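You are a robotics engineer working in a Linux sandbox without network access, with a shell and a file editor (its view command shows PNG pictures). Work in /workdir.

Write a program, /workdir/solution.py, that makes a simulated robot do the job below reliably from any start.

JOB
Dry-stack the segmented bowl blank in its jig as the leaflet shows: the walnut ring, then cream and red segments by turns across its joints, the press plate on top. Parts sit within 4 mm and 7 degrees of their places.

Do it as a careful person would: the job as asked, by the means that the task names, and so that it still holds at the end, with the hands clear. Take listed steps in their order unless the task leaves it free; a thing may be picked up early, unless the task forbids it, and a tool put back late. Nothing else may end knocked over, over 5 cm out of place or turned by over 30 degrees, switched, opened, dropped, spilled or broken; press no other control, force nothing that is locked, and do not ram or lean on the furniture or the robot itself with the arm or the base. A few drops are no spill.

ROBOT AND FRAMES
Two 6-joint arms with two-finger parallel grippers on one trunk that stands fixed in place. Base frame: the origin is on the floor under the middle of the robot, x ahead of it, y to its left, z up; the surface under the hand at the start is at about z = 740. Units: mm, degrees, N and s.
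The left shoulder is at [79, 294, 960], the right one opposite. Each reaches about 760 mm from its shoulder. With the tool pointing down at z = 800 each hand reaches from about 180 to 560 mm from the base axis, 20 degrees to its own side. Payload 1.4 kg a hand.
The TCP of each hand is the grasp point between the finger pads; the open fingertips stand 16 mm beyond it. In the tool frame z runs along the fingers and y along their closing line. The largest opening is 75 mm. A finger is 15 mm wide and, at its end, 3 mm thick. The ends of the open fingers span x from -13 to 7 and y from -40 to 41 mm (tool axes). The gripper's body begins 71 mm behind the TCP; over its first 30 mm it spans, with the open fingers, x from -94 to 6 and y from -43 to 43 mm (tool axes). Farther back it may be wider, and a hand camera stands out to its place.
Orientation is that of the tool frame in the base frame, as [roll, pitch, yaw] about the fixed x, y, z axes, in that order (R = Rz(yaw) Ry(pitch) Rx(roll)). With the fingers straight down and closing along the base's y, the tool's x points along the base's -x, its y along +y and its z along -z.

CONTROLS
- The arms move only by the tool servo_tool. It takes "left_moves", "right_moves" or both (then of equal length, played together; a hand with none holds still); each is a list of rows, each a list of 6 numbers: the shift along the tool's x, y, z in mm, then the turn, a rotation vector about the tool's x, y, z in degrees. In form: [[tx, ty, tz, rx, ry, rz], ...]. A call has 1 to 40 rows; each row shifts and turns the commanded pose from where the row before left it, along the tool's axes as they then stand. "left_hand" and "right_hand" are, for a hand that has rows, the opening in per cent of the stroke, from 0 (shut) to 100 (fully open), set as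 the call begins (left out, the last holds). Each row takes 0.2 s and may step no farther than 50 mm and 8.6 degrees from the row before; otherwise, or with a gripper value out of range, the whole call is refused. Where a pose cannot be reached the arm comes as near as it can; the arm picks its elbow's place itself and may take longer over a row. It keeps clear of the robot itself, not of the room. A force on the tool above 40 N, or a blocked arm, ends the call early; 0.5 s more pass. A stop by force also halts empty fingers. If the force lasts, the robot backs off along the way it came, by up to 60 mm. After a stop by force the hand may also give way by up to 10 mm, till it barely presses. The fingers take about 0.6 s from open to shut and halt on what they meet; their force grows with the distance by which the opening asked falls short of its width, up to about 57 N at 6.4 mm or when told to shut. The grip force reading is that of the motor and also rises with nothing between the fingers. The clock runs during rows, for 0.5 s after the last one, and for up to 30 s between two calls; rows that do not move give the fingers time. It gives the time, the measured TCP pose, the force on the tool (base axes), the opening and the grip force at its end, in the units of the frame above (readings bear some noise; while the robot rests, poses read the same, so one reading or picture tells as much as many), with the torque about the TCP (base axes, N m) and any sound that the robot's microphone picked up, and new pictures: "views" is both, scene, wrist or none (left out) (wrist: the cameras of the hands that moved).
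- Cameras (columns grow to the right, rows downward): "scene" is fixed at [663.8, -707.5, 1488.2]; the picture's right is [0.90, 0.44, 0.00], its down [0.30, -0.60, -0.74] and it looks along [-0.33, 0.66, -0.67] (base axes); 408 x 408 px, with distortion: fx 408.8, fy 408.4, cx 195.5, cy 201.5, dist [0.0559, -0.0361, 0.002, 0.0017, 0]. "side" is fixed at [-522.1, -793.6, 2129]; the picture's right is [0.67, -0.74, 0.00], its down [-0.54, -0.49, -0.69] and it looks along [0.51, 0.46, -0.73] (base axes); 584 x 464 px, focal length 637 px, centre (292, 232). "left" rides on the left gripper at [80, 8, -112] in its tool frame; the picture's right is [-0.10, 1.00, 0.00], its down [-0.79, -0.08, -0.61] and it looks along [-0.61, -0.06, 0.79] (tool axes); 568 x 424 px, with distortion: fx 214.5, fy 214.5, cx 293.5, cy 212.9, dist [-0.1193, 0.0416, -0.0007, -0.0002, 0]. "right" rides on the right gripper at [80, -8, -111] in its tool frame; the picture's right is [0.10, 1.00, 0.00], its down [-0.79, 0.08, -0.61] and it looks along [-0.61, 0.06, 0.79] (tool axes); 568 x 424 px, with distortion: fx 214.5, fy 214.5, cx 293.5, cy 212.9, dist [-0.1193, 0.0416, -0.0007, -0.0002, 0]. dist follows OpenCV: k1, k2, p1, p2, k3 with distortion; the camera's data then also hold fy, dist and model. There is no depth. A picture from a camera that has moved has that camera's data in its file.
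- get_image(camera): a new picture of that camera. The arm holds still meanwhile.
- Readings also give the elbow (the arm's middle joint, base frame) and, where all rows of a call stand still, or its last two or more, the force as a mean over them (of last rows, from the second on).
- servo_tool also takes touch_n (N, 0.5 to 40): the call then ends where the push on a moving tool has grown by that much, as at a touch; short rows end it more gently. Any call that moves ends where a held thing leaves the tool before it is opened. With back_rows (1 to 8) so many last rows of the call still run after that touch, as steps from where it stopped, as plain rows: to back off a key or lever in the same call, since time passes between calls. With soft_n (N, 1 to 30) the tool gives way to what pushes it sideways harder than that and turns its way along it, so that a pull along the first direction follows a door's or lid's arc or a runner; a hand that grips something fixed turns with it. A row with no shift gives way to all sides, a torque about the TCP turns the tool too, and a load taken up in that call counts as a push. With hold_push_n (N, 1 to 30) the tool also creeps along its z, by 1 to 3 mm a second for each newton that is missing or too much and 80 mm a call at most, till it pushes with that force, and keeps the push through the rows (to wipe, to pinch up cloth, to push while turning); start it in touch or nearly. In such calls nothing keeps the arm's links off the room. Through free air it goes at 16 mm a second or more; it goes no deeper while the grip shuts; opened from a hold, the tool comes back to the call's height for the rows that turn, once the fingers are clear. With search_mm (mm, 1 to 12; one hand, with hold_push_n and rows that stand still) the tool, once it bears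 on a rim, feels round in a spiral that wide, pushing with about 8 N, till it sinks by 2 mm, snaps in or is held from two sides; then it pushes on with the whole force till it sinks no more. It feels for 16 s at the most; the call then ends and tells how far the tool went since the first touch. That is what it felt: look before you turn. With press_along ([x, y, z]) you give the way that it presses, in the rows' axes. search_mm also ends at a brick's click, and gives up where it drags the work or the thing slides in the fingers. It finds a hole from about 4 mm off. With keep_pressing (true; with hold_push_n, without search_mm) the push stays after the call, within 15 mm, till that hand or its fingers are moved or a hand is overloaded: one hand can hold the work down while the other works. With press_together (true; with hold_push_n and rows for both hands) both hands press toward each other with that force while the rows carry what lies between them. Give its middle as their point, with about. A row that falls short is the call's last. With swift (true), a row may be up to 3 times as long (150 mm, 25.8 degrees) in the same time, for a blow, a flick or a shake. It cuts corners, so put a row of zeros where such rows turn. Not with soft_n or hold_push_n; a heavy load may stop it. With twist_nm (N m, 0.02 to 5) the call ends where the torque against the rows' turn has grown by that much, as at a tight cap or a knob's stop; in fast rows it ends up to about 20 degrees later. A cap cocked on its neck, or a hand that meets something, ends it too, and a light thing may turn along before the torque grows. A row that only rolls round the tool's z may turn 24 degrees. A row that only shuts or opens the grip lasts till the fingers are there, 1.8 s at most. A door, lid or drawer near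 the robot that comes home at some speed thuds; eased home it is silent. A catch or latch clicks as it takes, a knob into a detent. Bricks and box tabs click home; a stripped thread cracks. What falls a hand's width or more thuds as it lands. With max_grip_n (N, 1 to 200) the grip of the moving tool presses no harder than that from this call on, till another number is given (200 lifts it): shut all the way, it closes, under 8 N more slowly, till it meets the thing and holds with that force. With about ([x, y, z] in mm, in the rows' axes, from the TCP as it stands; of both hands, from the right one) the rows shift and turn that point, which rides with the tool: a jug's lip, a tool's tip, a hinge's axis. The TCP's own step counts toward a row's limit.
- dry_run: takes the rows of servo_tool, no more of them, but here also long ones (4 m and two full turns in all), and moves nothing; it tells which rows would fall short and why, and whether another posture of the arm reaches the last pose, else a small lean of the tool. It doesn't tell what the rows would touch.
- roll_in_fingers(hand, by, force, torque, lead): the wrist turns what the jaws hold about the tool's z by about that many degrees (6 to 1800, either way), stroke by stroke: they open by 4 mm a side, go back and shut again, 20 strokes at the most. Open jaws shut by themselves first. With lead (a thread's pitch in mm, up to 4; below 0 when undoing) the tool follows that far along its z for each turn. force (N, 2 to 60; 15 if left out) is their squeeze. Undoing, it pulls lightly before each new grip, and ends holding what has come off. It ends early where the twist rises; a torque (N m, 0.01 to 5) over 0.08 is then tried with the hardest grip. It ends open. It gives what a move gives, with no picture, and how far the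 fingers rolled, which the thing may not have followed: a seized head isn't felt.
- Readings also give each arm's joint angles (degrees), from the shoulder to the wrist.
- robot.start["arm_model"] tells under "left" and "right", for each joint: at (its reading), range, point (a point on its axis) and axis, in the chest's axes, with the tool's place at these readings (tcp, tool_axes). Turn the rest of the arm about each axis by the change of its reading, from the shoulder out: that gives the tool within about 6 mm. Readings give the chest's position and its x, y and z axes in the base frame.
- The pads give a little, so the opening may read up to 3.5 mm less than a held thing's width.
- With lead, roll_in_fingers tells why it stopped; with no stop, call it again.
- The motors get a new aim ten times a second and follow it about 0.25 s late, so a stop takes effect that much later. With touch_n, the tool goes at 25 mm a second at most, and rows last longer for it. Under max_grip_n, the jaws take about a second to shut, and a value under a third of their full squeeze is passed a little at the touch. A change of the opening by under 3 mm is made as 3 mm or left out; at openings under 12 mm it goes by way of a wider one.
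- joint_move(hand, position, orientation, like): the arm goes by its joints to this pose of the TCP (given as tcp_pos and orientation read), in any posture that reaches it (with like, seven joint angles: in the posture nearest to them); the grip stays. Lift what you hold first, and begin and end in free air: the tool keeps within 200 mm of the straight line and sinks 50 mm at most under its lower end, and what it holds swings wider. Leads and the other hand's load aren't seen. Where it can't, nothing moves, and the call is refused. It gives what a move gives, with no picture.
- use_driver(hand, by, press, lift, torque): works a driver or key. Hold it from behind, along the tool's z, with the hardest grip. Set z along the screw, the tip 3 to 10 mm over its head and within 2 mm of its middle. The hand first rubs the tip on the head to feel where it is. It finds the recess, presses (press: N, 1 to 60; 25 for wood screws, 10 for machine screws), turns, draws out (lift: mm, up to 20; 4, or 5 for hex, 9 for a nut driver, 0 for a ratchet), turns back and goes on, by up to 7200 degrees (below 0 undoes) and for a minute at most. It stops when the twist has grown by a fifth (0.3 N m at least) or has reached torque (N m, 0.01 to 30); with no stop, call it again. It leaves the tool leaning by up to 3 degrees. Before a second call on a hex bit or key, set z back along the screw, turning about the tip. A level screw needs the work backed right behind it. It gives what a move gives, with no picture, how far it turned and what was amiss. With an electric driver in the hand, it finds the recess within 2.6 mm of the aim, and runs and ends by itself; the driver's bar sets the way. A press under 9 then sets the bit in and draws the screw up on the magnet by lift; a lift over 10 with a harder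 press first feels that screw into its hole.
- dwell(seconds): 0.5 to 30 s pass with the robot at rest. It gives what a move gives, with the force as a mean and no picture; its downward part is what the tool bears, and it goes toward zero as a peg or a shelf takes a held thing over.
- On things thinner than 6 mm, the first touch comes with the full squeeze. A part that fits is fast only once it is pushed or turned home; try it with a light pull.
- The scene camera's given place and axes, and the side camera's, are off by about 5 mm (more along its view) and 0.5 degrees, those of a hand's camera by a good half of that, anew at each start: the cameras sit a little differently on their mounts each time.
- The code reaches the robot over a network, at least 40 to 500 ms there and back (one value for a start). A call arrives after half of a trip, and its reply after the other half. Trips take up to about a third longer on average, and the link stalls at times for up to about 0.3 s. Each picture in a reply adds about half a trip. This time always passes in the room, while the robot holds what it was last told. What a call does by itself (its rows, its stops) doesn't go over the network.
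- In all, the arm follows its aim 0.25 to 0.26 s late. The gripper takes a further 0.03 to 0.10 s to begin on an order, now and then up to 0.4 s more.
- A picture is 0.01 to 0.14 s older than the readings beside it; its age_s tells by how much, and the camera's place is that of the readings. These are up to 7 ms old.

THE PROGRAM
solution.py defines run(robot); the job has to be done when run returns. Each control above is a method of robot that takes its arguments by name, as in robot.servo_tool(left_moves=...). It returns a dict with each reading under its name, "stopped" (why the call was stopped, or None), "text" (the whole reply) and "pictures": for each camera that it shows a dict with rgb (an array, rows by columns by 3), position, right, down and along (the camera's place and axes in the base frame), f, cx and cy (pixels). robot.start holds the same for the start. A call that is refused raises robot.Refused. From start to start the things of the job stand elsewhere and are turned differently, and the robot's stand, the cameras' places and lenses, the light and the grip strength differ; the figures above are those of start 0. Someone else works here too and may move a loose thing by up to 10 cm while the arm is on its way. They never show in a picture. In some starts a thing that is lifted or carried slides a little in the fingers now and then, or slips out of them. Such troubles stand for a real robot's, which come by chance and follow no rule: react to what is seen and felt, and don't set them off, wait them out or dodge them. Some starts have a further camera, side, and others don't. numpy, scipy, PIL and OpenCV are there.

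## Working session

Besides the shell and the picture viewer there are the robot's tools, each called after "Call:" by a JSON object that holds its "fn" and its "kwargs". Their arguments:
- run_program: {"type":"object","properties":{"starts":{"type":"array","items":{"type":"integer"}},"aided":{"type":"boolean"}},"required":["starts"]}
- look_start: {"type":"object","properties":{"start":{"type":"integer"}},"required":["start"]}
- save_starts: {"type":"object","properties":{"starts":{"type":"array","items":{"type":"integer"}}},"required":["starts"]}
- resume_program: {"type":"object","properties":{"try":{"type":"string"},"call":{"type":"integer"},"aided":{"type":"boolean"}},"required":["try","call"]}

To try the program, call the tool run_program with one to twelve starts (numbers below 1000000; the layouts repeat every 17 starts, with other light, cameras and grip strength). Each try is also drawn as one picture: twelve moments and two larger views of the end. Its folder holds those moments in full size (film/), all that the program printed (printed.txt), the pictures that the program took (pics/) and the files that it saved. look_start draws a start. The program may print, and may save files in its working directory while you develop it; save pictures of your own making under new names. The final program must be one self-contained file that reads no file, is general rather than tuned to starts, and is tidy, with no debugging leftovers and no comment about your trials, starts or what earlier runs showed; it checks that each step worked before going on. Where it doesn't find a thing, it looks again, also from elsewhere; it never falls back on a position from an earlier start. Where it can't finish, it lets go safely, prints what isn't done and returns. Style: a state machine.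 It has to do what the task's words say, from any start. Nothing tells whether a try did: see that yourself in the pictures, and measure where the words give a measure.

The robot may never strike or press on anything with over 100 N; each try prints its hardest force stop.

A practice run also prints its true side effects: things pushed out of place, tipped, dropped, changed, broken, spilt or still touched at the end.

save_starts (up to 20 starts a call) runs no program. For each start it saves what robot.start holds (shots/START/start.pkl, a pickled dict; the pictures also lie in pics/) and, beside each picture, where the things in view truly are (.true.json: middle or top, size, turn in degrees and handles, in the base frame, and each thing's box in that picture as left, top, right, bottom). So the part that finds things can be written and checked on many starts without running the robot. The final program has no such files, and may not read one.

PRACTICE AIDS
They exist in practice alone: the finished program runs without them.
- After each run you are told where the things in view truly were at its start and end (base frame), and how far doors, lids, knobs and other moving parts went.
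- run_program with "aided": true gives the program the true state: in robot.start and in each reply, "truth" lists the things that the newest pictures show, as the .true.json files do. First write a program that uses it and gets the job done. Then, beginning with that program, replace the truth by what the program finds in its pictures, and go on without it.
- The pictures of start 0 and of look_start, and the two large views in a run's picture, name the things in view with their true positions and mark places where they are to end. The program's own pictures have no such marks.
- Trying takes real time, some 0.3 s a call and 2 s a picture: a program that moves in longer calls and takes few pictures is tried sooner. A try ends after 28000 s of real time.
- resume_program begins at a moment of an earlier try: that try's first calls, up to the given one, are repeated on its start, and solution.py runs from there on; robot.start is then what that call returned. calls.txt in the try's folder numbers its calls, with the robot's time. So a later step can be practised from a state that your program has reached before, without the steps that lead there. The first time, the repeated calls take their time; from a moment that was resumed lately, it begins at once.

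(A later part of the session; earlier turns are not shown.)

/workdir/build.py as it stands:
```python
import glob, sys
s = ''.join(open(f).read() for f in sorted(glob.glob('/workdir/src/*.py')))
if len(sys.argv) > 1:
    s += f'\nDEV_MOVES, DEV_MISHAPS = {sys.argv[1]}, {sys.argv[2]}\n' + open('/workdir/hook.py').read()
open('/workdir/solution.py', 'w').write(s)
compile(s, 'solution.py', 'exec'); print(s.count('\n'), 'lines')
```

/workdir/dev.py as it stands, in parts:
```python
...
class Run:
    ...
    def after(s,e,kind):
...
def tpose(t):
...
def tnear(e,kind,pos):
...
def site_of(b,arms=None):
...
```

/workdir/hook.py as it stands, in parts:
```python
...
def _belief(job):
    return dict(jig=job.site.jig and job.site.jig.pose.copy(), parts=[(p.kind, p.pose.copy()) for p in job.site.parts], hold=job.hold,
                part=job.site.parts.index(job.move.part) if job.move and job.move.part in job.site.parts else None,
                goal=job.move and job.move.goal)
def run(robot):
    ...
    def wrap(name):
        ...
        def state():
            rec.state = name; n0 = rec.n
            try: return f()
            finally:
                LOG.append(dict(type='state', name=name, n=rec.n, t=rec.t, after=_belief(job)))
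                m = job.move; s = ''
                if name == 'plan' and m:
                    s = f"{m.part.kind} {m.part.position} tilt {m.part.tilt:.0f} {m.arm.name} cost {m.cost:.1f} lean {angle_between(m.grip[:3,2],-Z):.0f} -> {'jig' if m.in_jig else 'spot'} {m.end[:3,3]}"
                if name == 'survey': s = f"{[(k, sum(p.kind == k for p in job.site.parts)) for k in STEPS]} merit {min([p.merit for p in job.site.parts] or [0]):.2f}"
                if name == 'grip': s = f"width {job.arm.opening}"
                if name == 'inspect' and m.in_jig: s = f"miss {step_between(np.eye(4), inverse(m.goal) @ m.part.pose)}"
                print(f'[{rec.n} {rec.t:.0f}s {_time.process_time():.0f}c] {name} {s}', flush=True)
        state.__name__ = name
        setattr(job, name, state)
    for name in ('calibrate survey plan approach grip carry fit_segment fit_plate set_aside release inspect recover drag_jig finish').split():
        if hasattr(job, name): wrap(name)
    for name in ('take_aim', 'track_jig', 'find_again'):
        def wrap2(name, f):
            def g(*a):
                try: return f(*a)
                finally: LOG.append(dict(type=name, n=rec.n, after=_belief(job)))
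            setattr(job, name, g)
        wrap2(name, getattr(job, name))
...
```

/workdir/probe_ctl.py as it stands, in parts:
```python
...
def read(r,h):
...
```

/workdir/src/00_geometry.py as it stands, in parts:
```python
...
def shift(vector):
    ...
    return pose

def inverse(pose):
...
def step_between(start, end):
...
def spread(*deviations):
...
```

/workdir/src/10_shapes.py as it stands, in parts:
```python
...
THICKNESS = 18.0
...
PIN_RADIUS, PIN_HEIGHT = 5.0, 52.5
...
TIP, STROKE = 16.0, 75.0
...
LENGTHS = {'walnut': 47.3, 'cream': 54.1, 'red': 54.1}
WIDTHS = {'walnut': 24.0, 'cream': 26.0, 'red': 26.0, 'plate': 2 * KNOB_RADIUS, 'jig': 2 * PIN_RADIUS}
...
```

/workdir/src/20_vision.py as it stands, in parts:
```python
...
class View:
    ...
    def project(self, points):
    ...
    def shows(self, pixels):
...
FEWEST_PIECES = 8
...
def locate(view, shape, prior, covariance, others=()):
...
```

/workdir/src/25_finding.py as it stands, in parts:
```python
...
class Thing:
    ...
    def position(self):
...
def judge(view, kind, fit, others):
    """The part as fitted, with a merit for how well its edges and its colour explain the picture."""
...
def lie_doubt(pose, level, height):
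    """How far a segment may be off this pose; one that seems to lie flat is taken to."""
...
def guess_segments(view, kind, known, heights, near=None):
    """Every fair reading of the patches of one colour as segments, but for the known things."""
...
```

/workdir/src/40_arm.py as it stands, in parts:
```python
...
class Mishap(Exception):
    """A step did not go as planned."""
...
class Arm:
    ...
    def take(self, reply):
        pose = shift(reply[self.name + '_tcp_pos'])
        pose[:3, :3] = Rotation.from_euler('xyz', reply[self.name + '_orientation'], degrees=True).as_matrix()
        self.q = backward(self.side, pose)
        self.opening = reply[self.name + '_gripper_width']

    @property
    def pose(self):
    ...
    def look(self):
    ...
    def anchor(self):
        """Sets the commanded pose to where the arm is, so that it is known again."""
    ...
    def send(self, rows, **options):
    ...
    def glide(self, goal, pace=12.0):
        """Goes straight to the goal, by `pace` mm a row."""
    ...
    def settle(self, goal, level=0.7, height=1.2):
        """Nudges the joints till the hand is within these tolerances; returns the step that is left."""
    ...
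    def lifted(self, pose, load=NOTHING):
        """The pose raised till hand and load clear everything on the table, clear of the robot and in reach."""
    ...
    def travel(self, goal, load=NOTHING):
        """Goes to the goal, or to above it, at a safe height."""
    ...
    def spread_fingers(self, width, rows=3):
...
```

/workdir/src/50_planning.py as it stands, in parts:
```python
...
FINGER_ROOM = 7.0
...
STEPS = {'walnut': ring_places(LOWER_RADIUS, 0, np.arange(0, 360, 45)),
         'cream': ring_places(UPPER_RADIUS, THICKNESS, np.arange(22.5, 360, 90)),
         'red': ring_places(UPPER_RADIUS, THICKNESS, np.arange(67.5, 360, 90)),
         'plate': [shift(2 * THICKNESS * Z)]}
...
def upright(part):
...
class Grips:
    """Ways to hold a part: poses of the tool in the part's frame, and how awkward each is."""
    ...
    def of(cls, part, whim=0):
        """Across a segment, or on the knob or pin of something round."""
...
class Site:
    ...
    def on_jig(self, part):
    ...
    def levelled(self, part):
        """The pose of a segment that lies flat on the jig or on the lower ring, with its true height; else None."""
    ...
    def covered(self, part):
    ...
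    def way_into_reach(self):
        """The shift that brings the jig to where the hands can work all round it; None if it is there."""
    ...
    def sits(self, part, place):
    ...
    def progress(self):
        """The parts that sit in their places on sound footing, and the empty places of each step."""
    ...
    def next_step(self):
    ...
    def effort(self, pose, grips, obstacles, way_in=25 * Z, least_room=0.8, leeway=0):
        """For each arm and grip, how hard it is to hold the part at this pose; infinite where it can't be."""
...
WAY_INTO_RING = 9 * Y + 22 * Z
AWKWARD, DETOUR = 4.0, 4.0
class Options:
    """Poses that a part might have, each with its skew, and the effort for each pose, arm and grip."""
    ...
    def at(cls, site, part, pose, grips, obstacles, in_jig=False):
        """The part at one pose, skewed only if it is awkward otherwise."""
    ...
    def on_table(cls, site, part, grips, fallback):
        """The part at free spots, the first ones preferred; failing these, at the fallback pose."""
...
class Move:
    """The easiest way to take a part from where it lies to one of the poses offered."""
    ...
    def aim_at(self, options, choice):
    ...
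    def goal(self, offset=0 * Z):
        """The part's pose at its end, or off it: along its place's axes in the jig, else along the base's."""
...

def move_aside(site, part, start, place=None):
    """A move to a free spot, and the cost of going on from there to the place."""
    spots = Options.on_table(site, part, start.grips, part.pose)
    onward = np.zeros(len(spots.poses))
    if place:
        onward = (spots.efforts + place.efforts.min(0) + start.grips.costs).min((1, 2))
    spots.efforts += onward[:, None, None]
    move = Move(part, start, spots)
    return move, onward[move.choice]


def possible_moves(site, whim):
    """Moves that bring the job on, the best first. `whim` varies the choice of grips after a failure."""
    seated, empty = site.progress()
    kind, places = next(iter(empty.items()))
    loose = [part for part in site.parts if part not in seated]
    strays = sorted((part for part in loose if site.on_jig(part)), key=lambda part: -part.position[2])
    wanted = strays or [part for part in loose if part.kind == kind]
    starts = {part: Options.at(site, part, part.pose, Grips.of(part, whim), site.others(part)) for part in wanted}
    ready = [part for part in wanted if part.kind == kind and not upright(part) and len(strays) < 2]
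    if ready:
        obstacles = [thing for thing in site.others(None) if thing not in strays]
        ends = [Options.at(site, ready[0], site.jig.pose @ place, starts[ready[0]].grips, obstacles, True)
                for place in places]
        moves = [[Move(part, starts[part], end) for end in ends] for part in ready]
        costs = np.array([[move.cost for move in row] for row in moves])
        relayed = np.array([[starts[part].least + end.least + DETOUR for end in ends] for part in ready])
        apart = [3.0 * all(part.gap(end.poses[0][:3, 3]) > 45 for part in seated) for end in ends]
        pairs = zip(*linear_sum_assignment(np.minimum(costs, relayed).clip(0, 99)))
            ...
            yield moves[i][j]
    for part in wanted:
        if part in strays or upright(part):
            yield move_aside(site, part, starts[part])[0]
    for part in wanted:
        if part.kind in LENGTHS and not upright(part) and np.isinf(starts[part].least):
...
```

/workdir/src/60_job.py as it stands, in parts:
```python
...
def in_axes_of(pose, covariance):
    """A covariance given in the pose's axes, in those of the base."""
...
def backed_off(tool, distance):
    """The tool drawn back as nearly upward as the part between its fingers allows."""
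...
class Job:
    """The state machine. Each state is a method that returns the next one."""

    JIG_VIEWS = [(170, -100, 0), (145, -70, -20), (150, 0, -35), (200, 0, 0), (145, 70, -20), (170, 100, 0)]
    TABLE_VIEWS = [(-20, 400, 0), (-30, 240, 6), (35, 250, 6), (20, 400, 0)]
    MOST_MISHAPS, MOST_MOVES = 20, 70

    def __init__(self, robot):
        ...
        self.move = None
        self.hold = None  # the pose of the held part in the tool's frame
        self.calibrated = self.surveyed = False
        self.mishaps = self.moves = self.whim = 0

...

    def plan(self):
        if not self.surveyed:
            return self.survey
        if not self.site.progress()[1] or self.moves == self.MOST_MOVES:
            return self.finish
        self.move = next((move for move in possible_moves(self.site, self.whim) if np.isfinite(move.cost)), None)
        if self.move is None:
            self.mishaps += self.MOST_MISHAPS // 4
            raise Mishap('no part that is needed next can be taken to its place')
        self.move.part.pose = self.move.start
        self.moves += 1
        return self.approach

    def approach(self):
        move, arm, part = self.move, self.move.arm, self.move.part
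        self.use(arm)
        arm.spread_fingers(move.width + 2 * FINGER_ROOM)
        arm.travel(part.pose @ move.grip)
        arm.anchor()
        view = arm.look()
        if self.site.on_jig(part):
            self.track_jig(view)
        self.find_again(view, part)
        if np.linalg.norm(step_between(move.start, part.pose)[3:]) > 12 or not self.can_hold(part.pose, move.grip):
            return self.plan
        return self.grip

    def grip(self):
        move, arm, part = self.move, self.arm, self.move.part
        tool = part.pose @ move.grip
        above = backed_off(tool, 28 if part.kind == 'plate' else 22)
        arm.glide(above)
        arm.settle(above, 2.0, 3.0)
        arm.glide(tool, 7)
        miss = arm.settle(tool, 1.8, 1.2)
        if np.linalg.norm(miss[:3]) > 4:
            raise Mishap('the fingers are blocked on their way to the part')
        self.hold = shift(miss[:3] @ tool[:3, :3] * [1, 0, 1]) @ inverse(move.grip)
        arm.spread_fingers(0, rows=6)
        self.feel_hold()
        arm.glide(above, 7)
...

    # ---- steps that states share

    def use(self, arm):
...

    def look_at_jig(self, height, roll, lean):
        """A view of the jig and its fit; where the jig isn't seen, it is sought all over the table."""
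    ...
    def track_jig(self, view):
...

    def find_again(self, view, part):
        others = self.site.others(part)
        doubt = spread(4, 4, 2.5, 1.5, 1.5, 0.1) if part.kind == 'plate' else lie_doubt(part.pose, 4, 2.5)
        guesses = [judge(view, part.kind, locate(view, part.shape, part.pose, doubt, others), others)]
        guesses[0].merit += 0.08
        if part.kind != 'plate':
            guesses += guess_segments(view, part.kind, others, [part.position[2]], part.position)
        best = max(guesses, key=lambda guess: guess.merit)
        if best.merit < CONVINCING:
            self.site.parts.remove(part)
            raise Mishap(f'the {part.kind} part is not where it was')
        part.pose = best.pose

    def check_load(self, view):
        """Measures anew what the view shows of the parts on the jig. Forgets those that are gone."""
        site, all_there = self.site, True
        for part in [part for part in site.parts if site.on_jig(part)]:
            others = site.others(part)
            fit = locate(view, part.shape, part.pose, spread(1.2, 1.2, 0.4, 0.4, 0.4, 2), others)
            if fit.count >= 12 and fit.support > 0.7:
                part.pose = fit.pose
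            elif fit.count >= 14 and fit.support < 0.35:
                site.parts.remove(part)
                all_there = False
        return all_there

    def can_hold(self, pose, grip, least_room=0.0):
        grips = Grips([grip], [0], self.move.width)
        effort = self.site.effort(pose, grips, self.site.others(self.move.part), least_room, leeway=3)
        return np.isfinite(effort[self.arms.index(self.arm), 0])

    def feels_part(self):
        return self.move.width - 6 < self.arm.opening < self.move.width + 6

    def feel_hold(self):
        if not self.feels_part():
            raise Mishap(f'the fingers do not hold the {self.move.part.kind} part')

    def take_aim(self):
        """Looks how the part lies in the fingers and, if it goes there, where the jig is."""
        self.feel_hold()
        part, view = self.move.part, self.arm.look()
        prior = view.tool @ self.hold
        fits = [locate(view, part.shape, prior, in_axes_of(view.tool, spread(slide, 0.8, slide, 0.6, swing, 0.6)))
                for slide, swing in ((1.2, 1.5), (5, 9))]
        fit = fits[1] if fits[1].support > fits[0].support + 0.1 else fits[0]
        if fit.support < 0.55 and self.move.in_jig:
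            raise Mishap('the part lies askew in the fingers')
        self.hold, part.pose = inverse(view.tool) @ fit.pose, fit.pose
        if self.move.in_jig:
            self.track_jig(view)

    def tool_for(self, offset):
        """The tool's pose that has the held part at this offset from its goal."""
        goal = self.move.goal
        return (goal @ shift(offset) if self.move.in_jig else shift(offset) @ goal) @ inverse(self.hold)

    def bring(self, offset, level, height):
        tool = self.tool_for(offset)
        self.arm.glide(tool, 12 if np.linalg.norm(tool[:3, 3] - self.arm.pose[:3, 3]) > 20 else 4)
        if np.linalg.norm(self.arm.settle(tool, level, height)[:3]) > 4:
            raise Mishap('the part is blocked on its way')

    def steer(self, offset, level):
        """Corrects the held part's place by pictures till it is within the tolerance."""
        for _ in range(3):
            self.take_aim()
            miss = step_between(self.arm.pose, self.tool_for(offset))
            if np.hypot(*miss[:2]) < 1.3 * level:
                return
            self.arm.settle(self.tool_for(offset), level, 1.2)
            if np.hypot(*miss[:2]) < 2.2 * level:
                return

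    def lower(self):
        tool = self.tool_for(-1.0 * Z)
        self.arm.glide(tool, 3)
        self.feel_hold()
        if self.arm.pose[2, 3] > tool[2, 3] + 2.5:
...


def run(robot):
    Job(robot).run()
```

```bash
cd /workdir && python - <<'E'
p='src/50_planning.py'; s=open(p).read()
s=s.replace('''    starts = {part: Options.at(site, part, part.pose, Grips.of(part, whim), site.others(part)) for part in wanted}
    ready = [part for part in wanted if part.kind == kind and not upright(part) and len(strays) < 2]
''','''    starts = {part: ways_to_take(site, part, whim) for part in wanted}
    ready = [part for part in wanted
             if part.kind == kind and len(strays) < 2 and starts[part].grips.width == WIDTHS[kind]]
''')
a=s.index("    for part in wanted:\n        if part in strays or upright(part):")
s=s[:a]+'''    for part in wanted:
        if part in strays or part not in ready:
            yield move_aside(site, part, starts[part])[0]
'''
s=s.replace('''def move_aside(''','''def ways_to_take(site, part, whim):
    """The usual grips or, where these are much harder, those that only serve to lay the part elsewhere."""
    usual = Options.at(site, part, part.pose, Grips.of(part, whim), site.others(part))
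    if usual.least < AWKWARD or part.kind not in LENGTHS or upright(part):
        return usual
    endwise = Options.at(site, part, part.pose, Grips.endwise(part, whim), site.others(part))
    return endwise if endwise.least + DETOUR / 2 < usual.least else usual


def move_aside(''')
open(p,'w').write(s)

p='src/60_job.py'; s=open(p).read()
s=s.replace("""    TABLE_VIEWS =""","""    STACK_VIEWS = [(140, -80, -15), (140, 0, -30), (140, 80, -15)]
    TABLE_VIEWS =""")
s=s.replace("""        self.hold = None  # the pose of the held part in the tool's frame
        self.calibrated = self.surveyed = False
""","""        self.hold = self.first_hold = None  # the held part's pose in the tool's frame: as last seen, as gripped
        self.step = next(iter(STEPS))
        self.calibrated = self.surveyed = self.jig_drawn = False
""")
a=s.index("    def plan(self):"); b=s.index("    # ---- steps that states share")
s=s[:a]+'''    def plan(self):
        site = self.site
        if not self.surveyed:
            return self.survey
        if site.next_step() != self.step:
            return self.verify
        if self.step is None or self.moves == self.MOST_MOVES:
            return self.finish
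        if not self.jig_drawn and self.step != 'plate' and site.way_into_reach() is not None:
            return self.draw_jig
        self.move = next((move for move in possible_moves(site, self.whim) if np.isfinite(move.cost)), None)
        if self.move is None:
            self.mishaps += self.MOST_MISHAPS // 4
            raise Mishap('no part that is needed next can be taken to its place')
        self.moves += 1
        return self.approach

    def verify(self):
        """Looks the stack over from several sides before the next step is begun."""
        step = self.site.next_step()
        for height, roll, lean in self.STACK_VIEWS:
            view, _ = self.look_at_jig(height, roll * self.arm.side, lean)
            self.surveyed &= self.check_load(view)
            if self.site.next_step() != step:
                break
        self.step = self.site.next_step()
        return self.plan

    def draw_jig(self):
        """Slides the jig by its pin, a little way only, where it stands too far or too near."""
        site, way = self.site, self.site.way_into_reach()
        start = Options.at(site, site.jig, site.jig.pose, Grips.of(site.jig), site.parts)
        self.move, self.jig_drawn = Move(site.jig, start, start), True
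        if np.isfinite(self.move.cost):
            self.track_jig(self.hover())
            self.reach_for(site.jig.pose @ self.move.reach)
            self.arm.spread_fingers(0, rows=6)
            if self.feels_part():
                self.arm.glide(shift(way) @ self.arm.pose, 2)
            self.open_and_leave()
            self.look_at_jig(150, 0, -10)
        return self.plan

    def approach(self):
        move, part = self.move, self.move.part
        view = self.hover()
        if self.site.on_jig(part):
            self.track_jig(view)
        if not self.find_again(view, part):
            raise Mishap(f'the {part.kind} part is not where it was')
        turned = np.linalg.norm(step_between(move.origin, part.pose)[3:])
        return self.grip if turned < 12 and self.can_hold(part.pose, move.reach) else self.plan

    def grip(self):
        move, arm = self.move, self.arm
        tool = move.part.pose @ move.reach
        miss = self.reach_for(tool)
        self.hold = self.first_hold = shift(miss[:3] @ tool[:3, :3] * [1, 0, 1]) @ inverse(move.grip)
        arm.spread_fingers(0, rows=6)
        self.feel_hold()
        arm.glide(backed_off(tool, 24), 7)
        return self.carry

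    def carry(self):
        move, arm = self.move, self.arm
        arm.travel(self.tool_for(0 * Z), carry(self.hold, move.part.shape.corners))
        self.take_aim()
        if not move.in_jig:
            return self.set_aside
        if not self.can_hold(move.goal(), inverse(self.hold), least_room=-1.5):
            raise Mishap('the part cannot be put in its place as it is held')
        return self.fit_plate if move.part.kind == 'plate' else self.fit_segment

    def fit_segment(self):
        """Goes down outside the ring, slides in between the neighbours over the fence, and sets down."""
        outside, inside = WAY_INTO_RING * Y + 8.5 * Z, -0.3 * Y + 8 * Z
        self.bring(WAY_INTO_RING, 1.5, 2.5)
        self.bring(outside, 1.2, 1.2)
        self.steer(outside, 0.9)
        self.bring(inside, 0.7, 1.2)
        self.steer(inside, 0.6)
        self.lower()
        return self.release

    def fit_plate(self):
        above = (PIN_HEIGHT - 2 * THICKNESS + 3) * Z
        self.bring(above, 0.7, 1.2)
        self.steer(above, 0.5)
        self.lower()
        return self.release

    def set_aside(self):
        self.bring(22 * Z, 3.0, 3.0)
        self.arm.glide(self.tool_for(-Z), 4)
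        return self.release

    def release(self):
        self.move.part.pose = self.arm.pose @ self.hold
        self.hold = None
        self.open_and_leave()
        return self.inspect

    def inspect(self):
        move, arm, part = self.move, self.arm, self.move.part
        if move.in_jig:
            view, _ = self.look_at_jig(135, np.clip(arm.side * arm.q[5], -100, 100), 0)
        else:
            arm.glide(arm.lifted(arm.pose))
            view = arm.look()
        if not self.find_again(view, part):
            raise Mishap(f'the {part.kind} part is not where it was put')
        if move.in_jig:
            if not self.check_load(view):
                raise Mishap('a part in the jig is not where it was')
            self.whim = 0 if self.site.sits(part, move.end) else self.whim + 1
        return self.plan

    def recover(self):
        """Takes a part that is still held to a free spot; otherwise frees the hand."""
        arm, move = self.arm, self.move
        if self.hold is not None and self.feels_part():
            spots = Options.on_table(self.site, move.part, Grips([inverse(self.hold)], [0], move.width), move.origin)
            move.aim_at(spots, spots.efforts[:, self.arms.index(arm), 0].clip(0, 99)[::-1].argmin() * -1 - 1)
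            return self.carry
        if self.hold is not None:
            self.site.parts.remove(move.part)
            self.hold = None
        if 5 < arm.opening < STROKE - 2 * FINGER_ROOM and arm.squeeze > 5:
            arm.spread_fingers(arm.opening + 2 * FINGER_ROOM)
        arm.glide(arm.lifted(backed_off(arm.pose, 15)), 7)
        return self.survey if self.calibrated else self.calibrate

    def finish(self):
        for step in (self.let_go, *(arm.park for arm in self.arms)):
            try:
                step()
            except Mishap as mishap:
                print(f'finish: {mishap}')
        empty = self.site.progress()[1] if self.site.jig else STEPS
        for kind, places in empty.items():
            print(f'not done: {len(places)} x {kind} not in place')
        if not empty:
            print('The blank is stacked and the press plate is on.')

'''+s[b:]
s=s.replace("""            move.aim_at(spots, spots.efforts[:, self.arms.index(arm), 0].clip(0, 99)[::-1].argmin() * -1 - 1)
""","""            efforts = spots.efforts[:, self.arms.index(arm), 0]
            move.aim_at(spots, efforts.argmin() if np.isfinite(efforts).any() else -1)
""")
a=s.index("    def find_again("); b=s.index("    def can_hold(")
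s=s[:a]+'''    def find_again(self, view, part):
        """Measures a part anew, trying the likeliest readings first. Forgets it if it isn't there."""
        site, others, level = self.site, self.site.others(part), self.site.levelled(part)
        if part.kind == 'plate':
            priors = [(part.pose, spread(4, 4, 2.5, 1.5, 1.5, 0.1))]
        elif level is None:
            priors = [(part.pose, lie_doubt(part.pose, 4, 2))]
        else:
            priors = [(level, spread(off, off, 0.4, 0.4, 0.4, 1.6 * off)) for off in (1.3, 4)]
        guesses = [judge(view, part.kind, locate(view, part.shape, *prior, others), others) for prior in priors]
        if part.kind != 'plate' and max(guess.merit for guess in guesses) < SURE:
            guesses += guess_segments(view, part.kind, others, [part.position[2]], part.position)
        best = max(guesses, key=lambda guess: guess.merit - 0.07 * min(guesses.index(guess), 2))
        if best.merit > CONVINCING:
            part.pose = best.pose
        else:
            site.parts.remove(part)
        return part in site.parts

    def check_load(self, view):
        """Measures anew the parts on the jig that the view shows; tells whether they are all still there."""
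        site = self.site
        shown = [part for part in site.parts if site.on_jig(part) and not site.covered(part)
                 and view.shows(view.project(part.corners)).mean() > 0.8]
        return all([self.find_again(view, part) for part in shown])

    def hover(self):
        """Takes the open hand to above the part that is to be moved, and looks."""
        move = self.move
        self.use(move.arm)
        move.arm.spread_fingers(move.width + 2 * FINGER_ROOM)
        move.arm.travel(move.part.pose @ move.reach)
        move.arm.anchor()
        return move.arm.look()

    def reach_for(self, tool):
        """Brings the open fingers down round a part; returns by how much they miss the pose."""
        above = backed_off(tool, 26)
        self.arm.glide(above)
        self.arm.settle(above, 2.0, 3.0)
        self.arm.glide(tool, 7)
        miss = step_between(self.arm.pose, tool)
        if miss[2] > -5:
            miss = self.arm.settle(tool, 1.8, 1.2)
        if np.linalg.norm(miss[:3]) > 4:
            raise Mishap('the fingers are blocked on their way to the part')
        return miss

    def open_and_leave(self):
        self.arm.spread_fingers(self.move.width + 2 * FINGER_ROOM)
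        self.arm.glide(backed_off(self.arm.pose, 28), 6)

    def let_go(self):
        """Lowers what is still held till it rests on something, and lets go."""
        if self.hold is not None and self.feels_part():
            down = (-4 * self.arm.pose[2, :3]).tolist() + [0.0] * 3
            try:
                self.arm.send([down] * 30, touch_n=6)
            except Mishap:
                pass
            self.arm.anchor()
            self.open_and_leave()

'''+s[b:]
a=s.index("    def take_aim("); b=s.index("    def lower(")
s=s[:a]+'''    def take_aim(self):
        """Looks how the part lies in the fingers and, if it goes there, where the jig is."""
        self.feel_hold()
        part, view = self.move.part, self.arm.look()
        part.pose = view.tool @ self.hold
        others = [other for other in self.site.parts if other is not part and other.gap(part.position) < 80]
        firm, slid = (locate(view, part.shape, view.tool @ self.first_hold,
                             in_axes_of(view.tool, spread(slide, 0.7, slide, 0.6, swing, 0.6)), others)
                      for slide, swing in ((1.2, 1.2), (5, 9)))
        has_slid = firm.support < 0.65 and slid.support > firm.support + 0.2 and slid.count >= firm.count - 1
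        fit = slid if has_slid else firm
        if fit.support > 0.5:
            self.hold, part.pose = inverse(view.tool) @ fit.pose, fit.pose
            self.first_hold = self.hold if has_slid else self.first_hold
        elif self.move.in_jig and fit.count >= FEWEST_PIECES:
            raise Mishap('the part lies askew in the fingers')
        if self.move.in_jig:
            self.track_jig(view)

    def tool_for(self, offset):
        """The tool's pose that has the held part at this offset from its goal."""
        return self.move.goal(offset) @ inverse(self.hold)

    def bring(self, offset, level, height):
        tool = self.tool_for(offset)
        self.arm.glide(tool, 12 if np.linalg.norm(tool[:3, 3] - self.arm.pose[:3, 3]) > 20 else 4)
        if self.arm.pose[2, 3] > tool[2, 3] + 5 or np.linalg.norm(self.arm.settle(tool, level, height)[:3]) > 4:
            raise Mishap('the part is blocked on its way')

    def steer(self, offset, level):
        """Corrects the held part's place by pictures till it is within the tolerance."""
        for _ in range(3):
            self.take_aim()
            miss = step_between(self.arm.pose, self.tool_for(offset))
            if np.linalg.norm(miss) > 4:
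                self.bring(offset, level, 1.2)
                continue
            if np.hypot(*miss[:2]) > 1.3 * level:
                self.arm.settle(self.tool_for(offset), level, 1.2)
            if np.hypot(*miss[:2]) < 2.2 * level:
                return

'''+s[b:]
s=s.replace("""        effort = self.site.effort(pose, grips, self.site.others(self.move.part), least_room, leeway=3)""","""        effort = self.site.effort(pose, grips, self.site.others(self.move.part), least_room=least_room, leeway=3)""")
open(p,'w').write(s)
p='src/40_arm.py'; s=open(p).read()
s=s.replace("""        self.opening = reply[self.name + '_gripper_width']
""","""        self.opening, self.squeeze = reply[self.name + '_gripper_width'], reply[self.name + '_finger_force']
""")
open(p,'w').write(s)

p='hook.py'; s=open(p).read()
s=s.replace("goal=job.move and job.move.goal)","goal=job.move and job.move.goal())").replace("inverse(m.goal) @ m.part.pose","inverse(job.site.jig.pose @ m.end) @ m.part.pose")
s=s.replace("drag_jig finish","draw_jig verify finish")
s=s.replace("""                if name == 'grip': s = f"width {job.arm.opening}"
""","""                if name == 'verify': s = f"{job.step} worst {_worst(job)}"
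""")
s=s.replace("                print(f'[{rec.n}","                if s or name not in ('approach', 'grip', 'carry', 'release', 'fit_segment', 'plan', 'inspect'): print(f'[{rec.n}")
s=s.replace("""if name == 'plan' and m:""","""if name == 'plan' and m and m is not m0:""").replace("rec.state = name; n0 = rec.n","rec.state = name; m0 = job.move")
s=s.replace("def run(robot):","""def _worst(job):
    S = job.site; out = []
    for p in S.parts:
        if S.on_jig(p):
            m = min((step_between(pl, inverse(S.jig.pose) @ p.pose) for pl in STEPS[p.kind]), key=lambda m: np.linalg.norm(m[:3]))
            out.append([np.hypot(*m[:2]), abs(m[2]), np.hypot(*m[3:5]), abs(m[5]) * (p.kind != 'plate')])
    return np.max(out, 0) if out else None
def run(robot):""")
open(p,'w').write(s)
E
python build.py 40 8; cat > chk1.py <<'E'
from dev import *
# replays find_again on logged views
R=Run(sys.argv[1]); J=Job.__new__(Job)
for e in R.views:
    B=e['before']
    if e['state'] not in sys.argv[2:] or B['part'] is None: continue
    J.site=site_of(R.after(e,'track_jig') or B); v=R.view(e); p=J.site.parts[B['part']]; t0=time.time(); ok=J.find_again(v,p); t=tnear(e,p.kind,p.position)
    print(e['n'],p.kind[0],ok,step_between(tpose(t),p.pose).round(1)[[0,1,2,5]],round(judge(v,p.kind,locate(v,p.shape,p.pose,spread(.3,.3,.3,.3,.3,.3),J.site.others(p)),J.site.others(p)).merit,2),end=' | ')
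E
python chk1.py 011_start0 approach inspect
```

```text
1913 lines
57 w True [ 0.6  2.  -1.6 -0.7] 1.0 | 85 w True [ 0.1  0.6  0.  -0. ] 0.97 | 89 w True [ 0.2  2.9 -1.1 -0.2] 0.99 | 106 w True [-0.1  0.3 -0.1 -2.4] 0.93 | 110 w True [ 0.3  1.5 -0.2 -0. ] 0.98 | 132 w True [ 0.1 -0.   0.5 -0.4] 0.94 | 136 w True [ 0.2  1.2 -0.4 -0.5] 0.99 | 164 w True [ 0.4 -0.2 -0.1 -1. ] 0.9 | 194 w True [ 0.1  0.9 -0.2  0.7] 0.97 | 220 w True [ 0.2  0.8  0.4 -0.4] 0.9 | 225 w True [ 0.1  1.3 -0.3 -0.7] 0.75 | 253 w True [-0.6  1.6 -0.2 -0.4] 0.88 | 258 w True [ 1.6  0.8 -1.1 -1.4] 1.0 | 285 w True [ 1.   1.4  0.7 -2.7] 0.88 | 289 w True [ 0.8  1.9 -0.3  0.7] 0.92 | 311 w True [ 0.3  0.5  1.1 -0.2] 0.91 | 315 w True [ 0.7  2.7 -1.  -0.9] 0.99 | 349 w True [-0.4  0.6  0.1  1.5] 0.86 | 354 c True [1.8 0.2 1.3 0.3] 0.95 | 385 c True [0.1 0.  0.3 0.2] 0.94 | 411 c True [-0.2  1.6 -0.1  0.6] 0.88 | 442 c True [-0.1 -0.7  0.7  0.3] 0.84 | 473 c True [ 0.5 -0.8  0.7 -0.1] 0.93 | 504 c True [-0.1 -0.3  0.3  0.5] 0.92 | 
```

```bash
cd /workdir; ls; wc -l src/*.py
```

```text
a1.py
an1.py
an2.py
an3.py
board.py
body0.py
body1.py
body2.py
body3.py
body4.py
body5.py
build.py
chk1.py
cream0.py
cream1.py
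dev.py
dims.py
find0.py
find1.py
find2.py
find3.py
hid0.py
hook.py
jig0.py
kin0.py
pics
plan0.py
plan1.py
plan2.py
plan3.py
plot.py
probe_base.py
probe_ctl.py
runs
sheet.py
shots
solution.py
src
start0
struct.pkl
struct_fit.py
struct_fit2.py
tint0.py
tint1.py
tint2.py
truth.py
v
vis0.py
  135 src/00_geometry.py
  147 src/10_shapes.py
  238 src/20_vision.py
  289 src/25_finding.py
   98 src/30_calibration.py
  198 src/40_arm.py
  333 src/50_planning.py
  396 src/60_job.py
 1834 total
```

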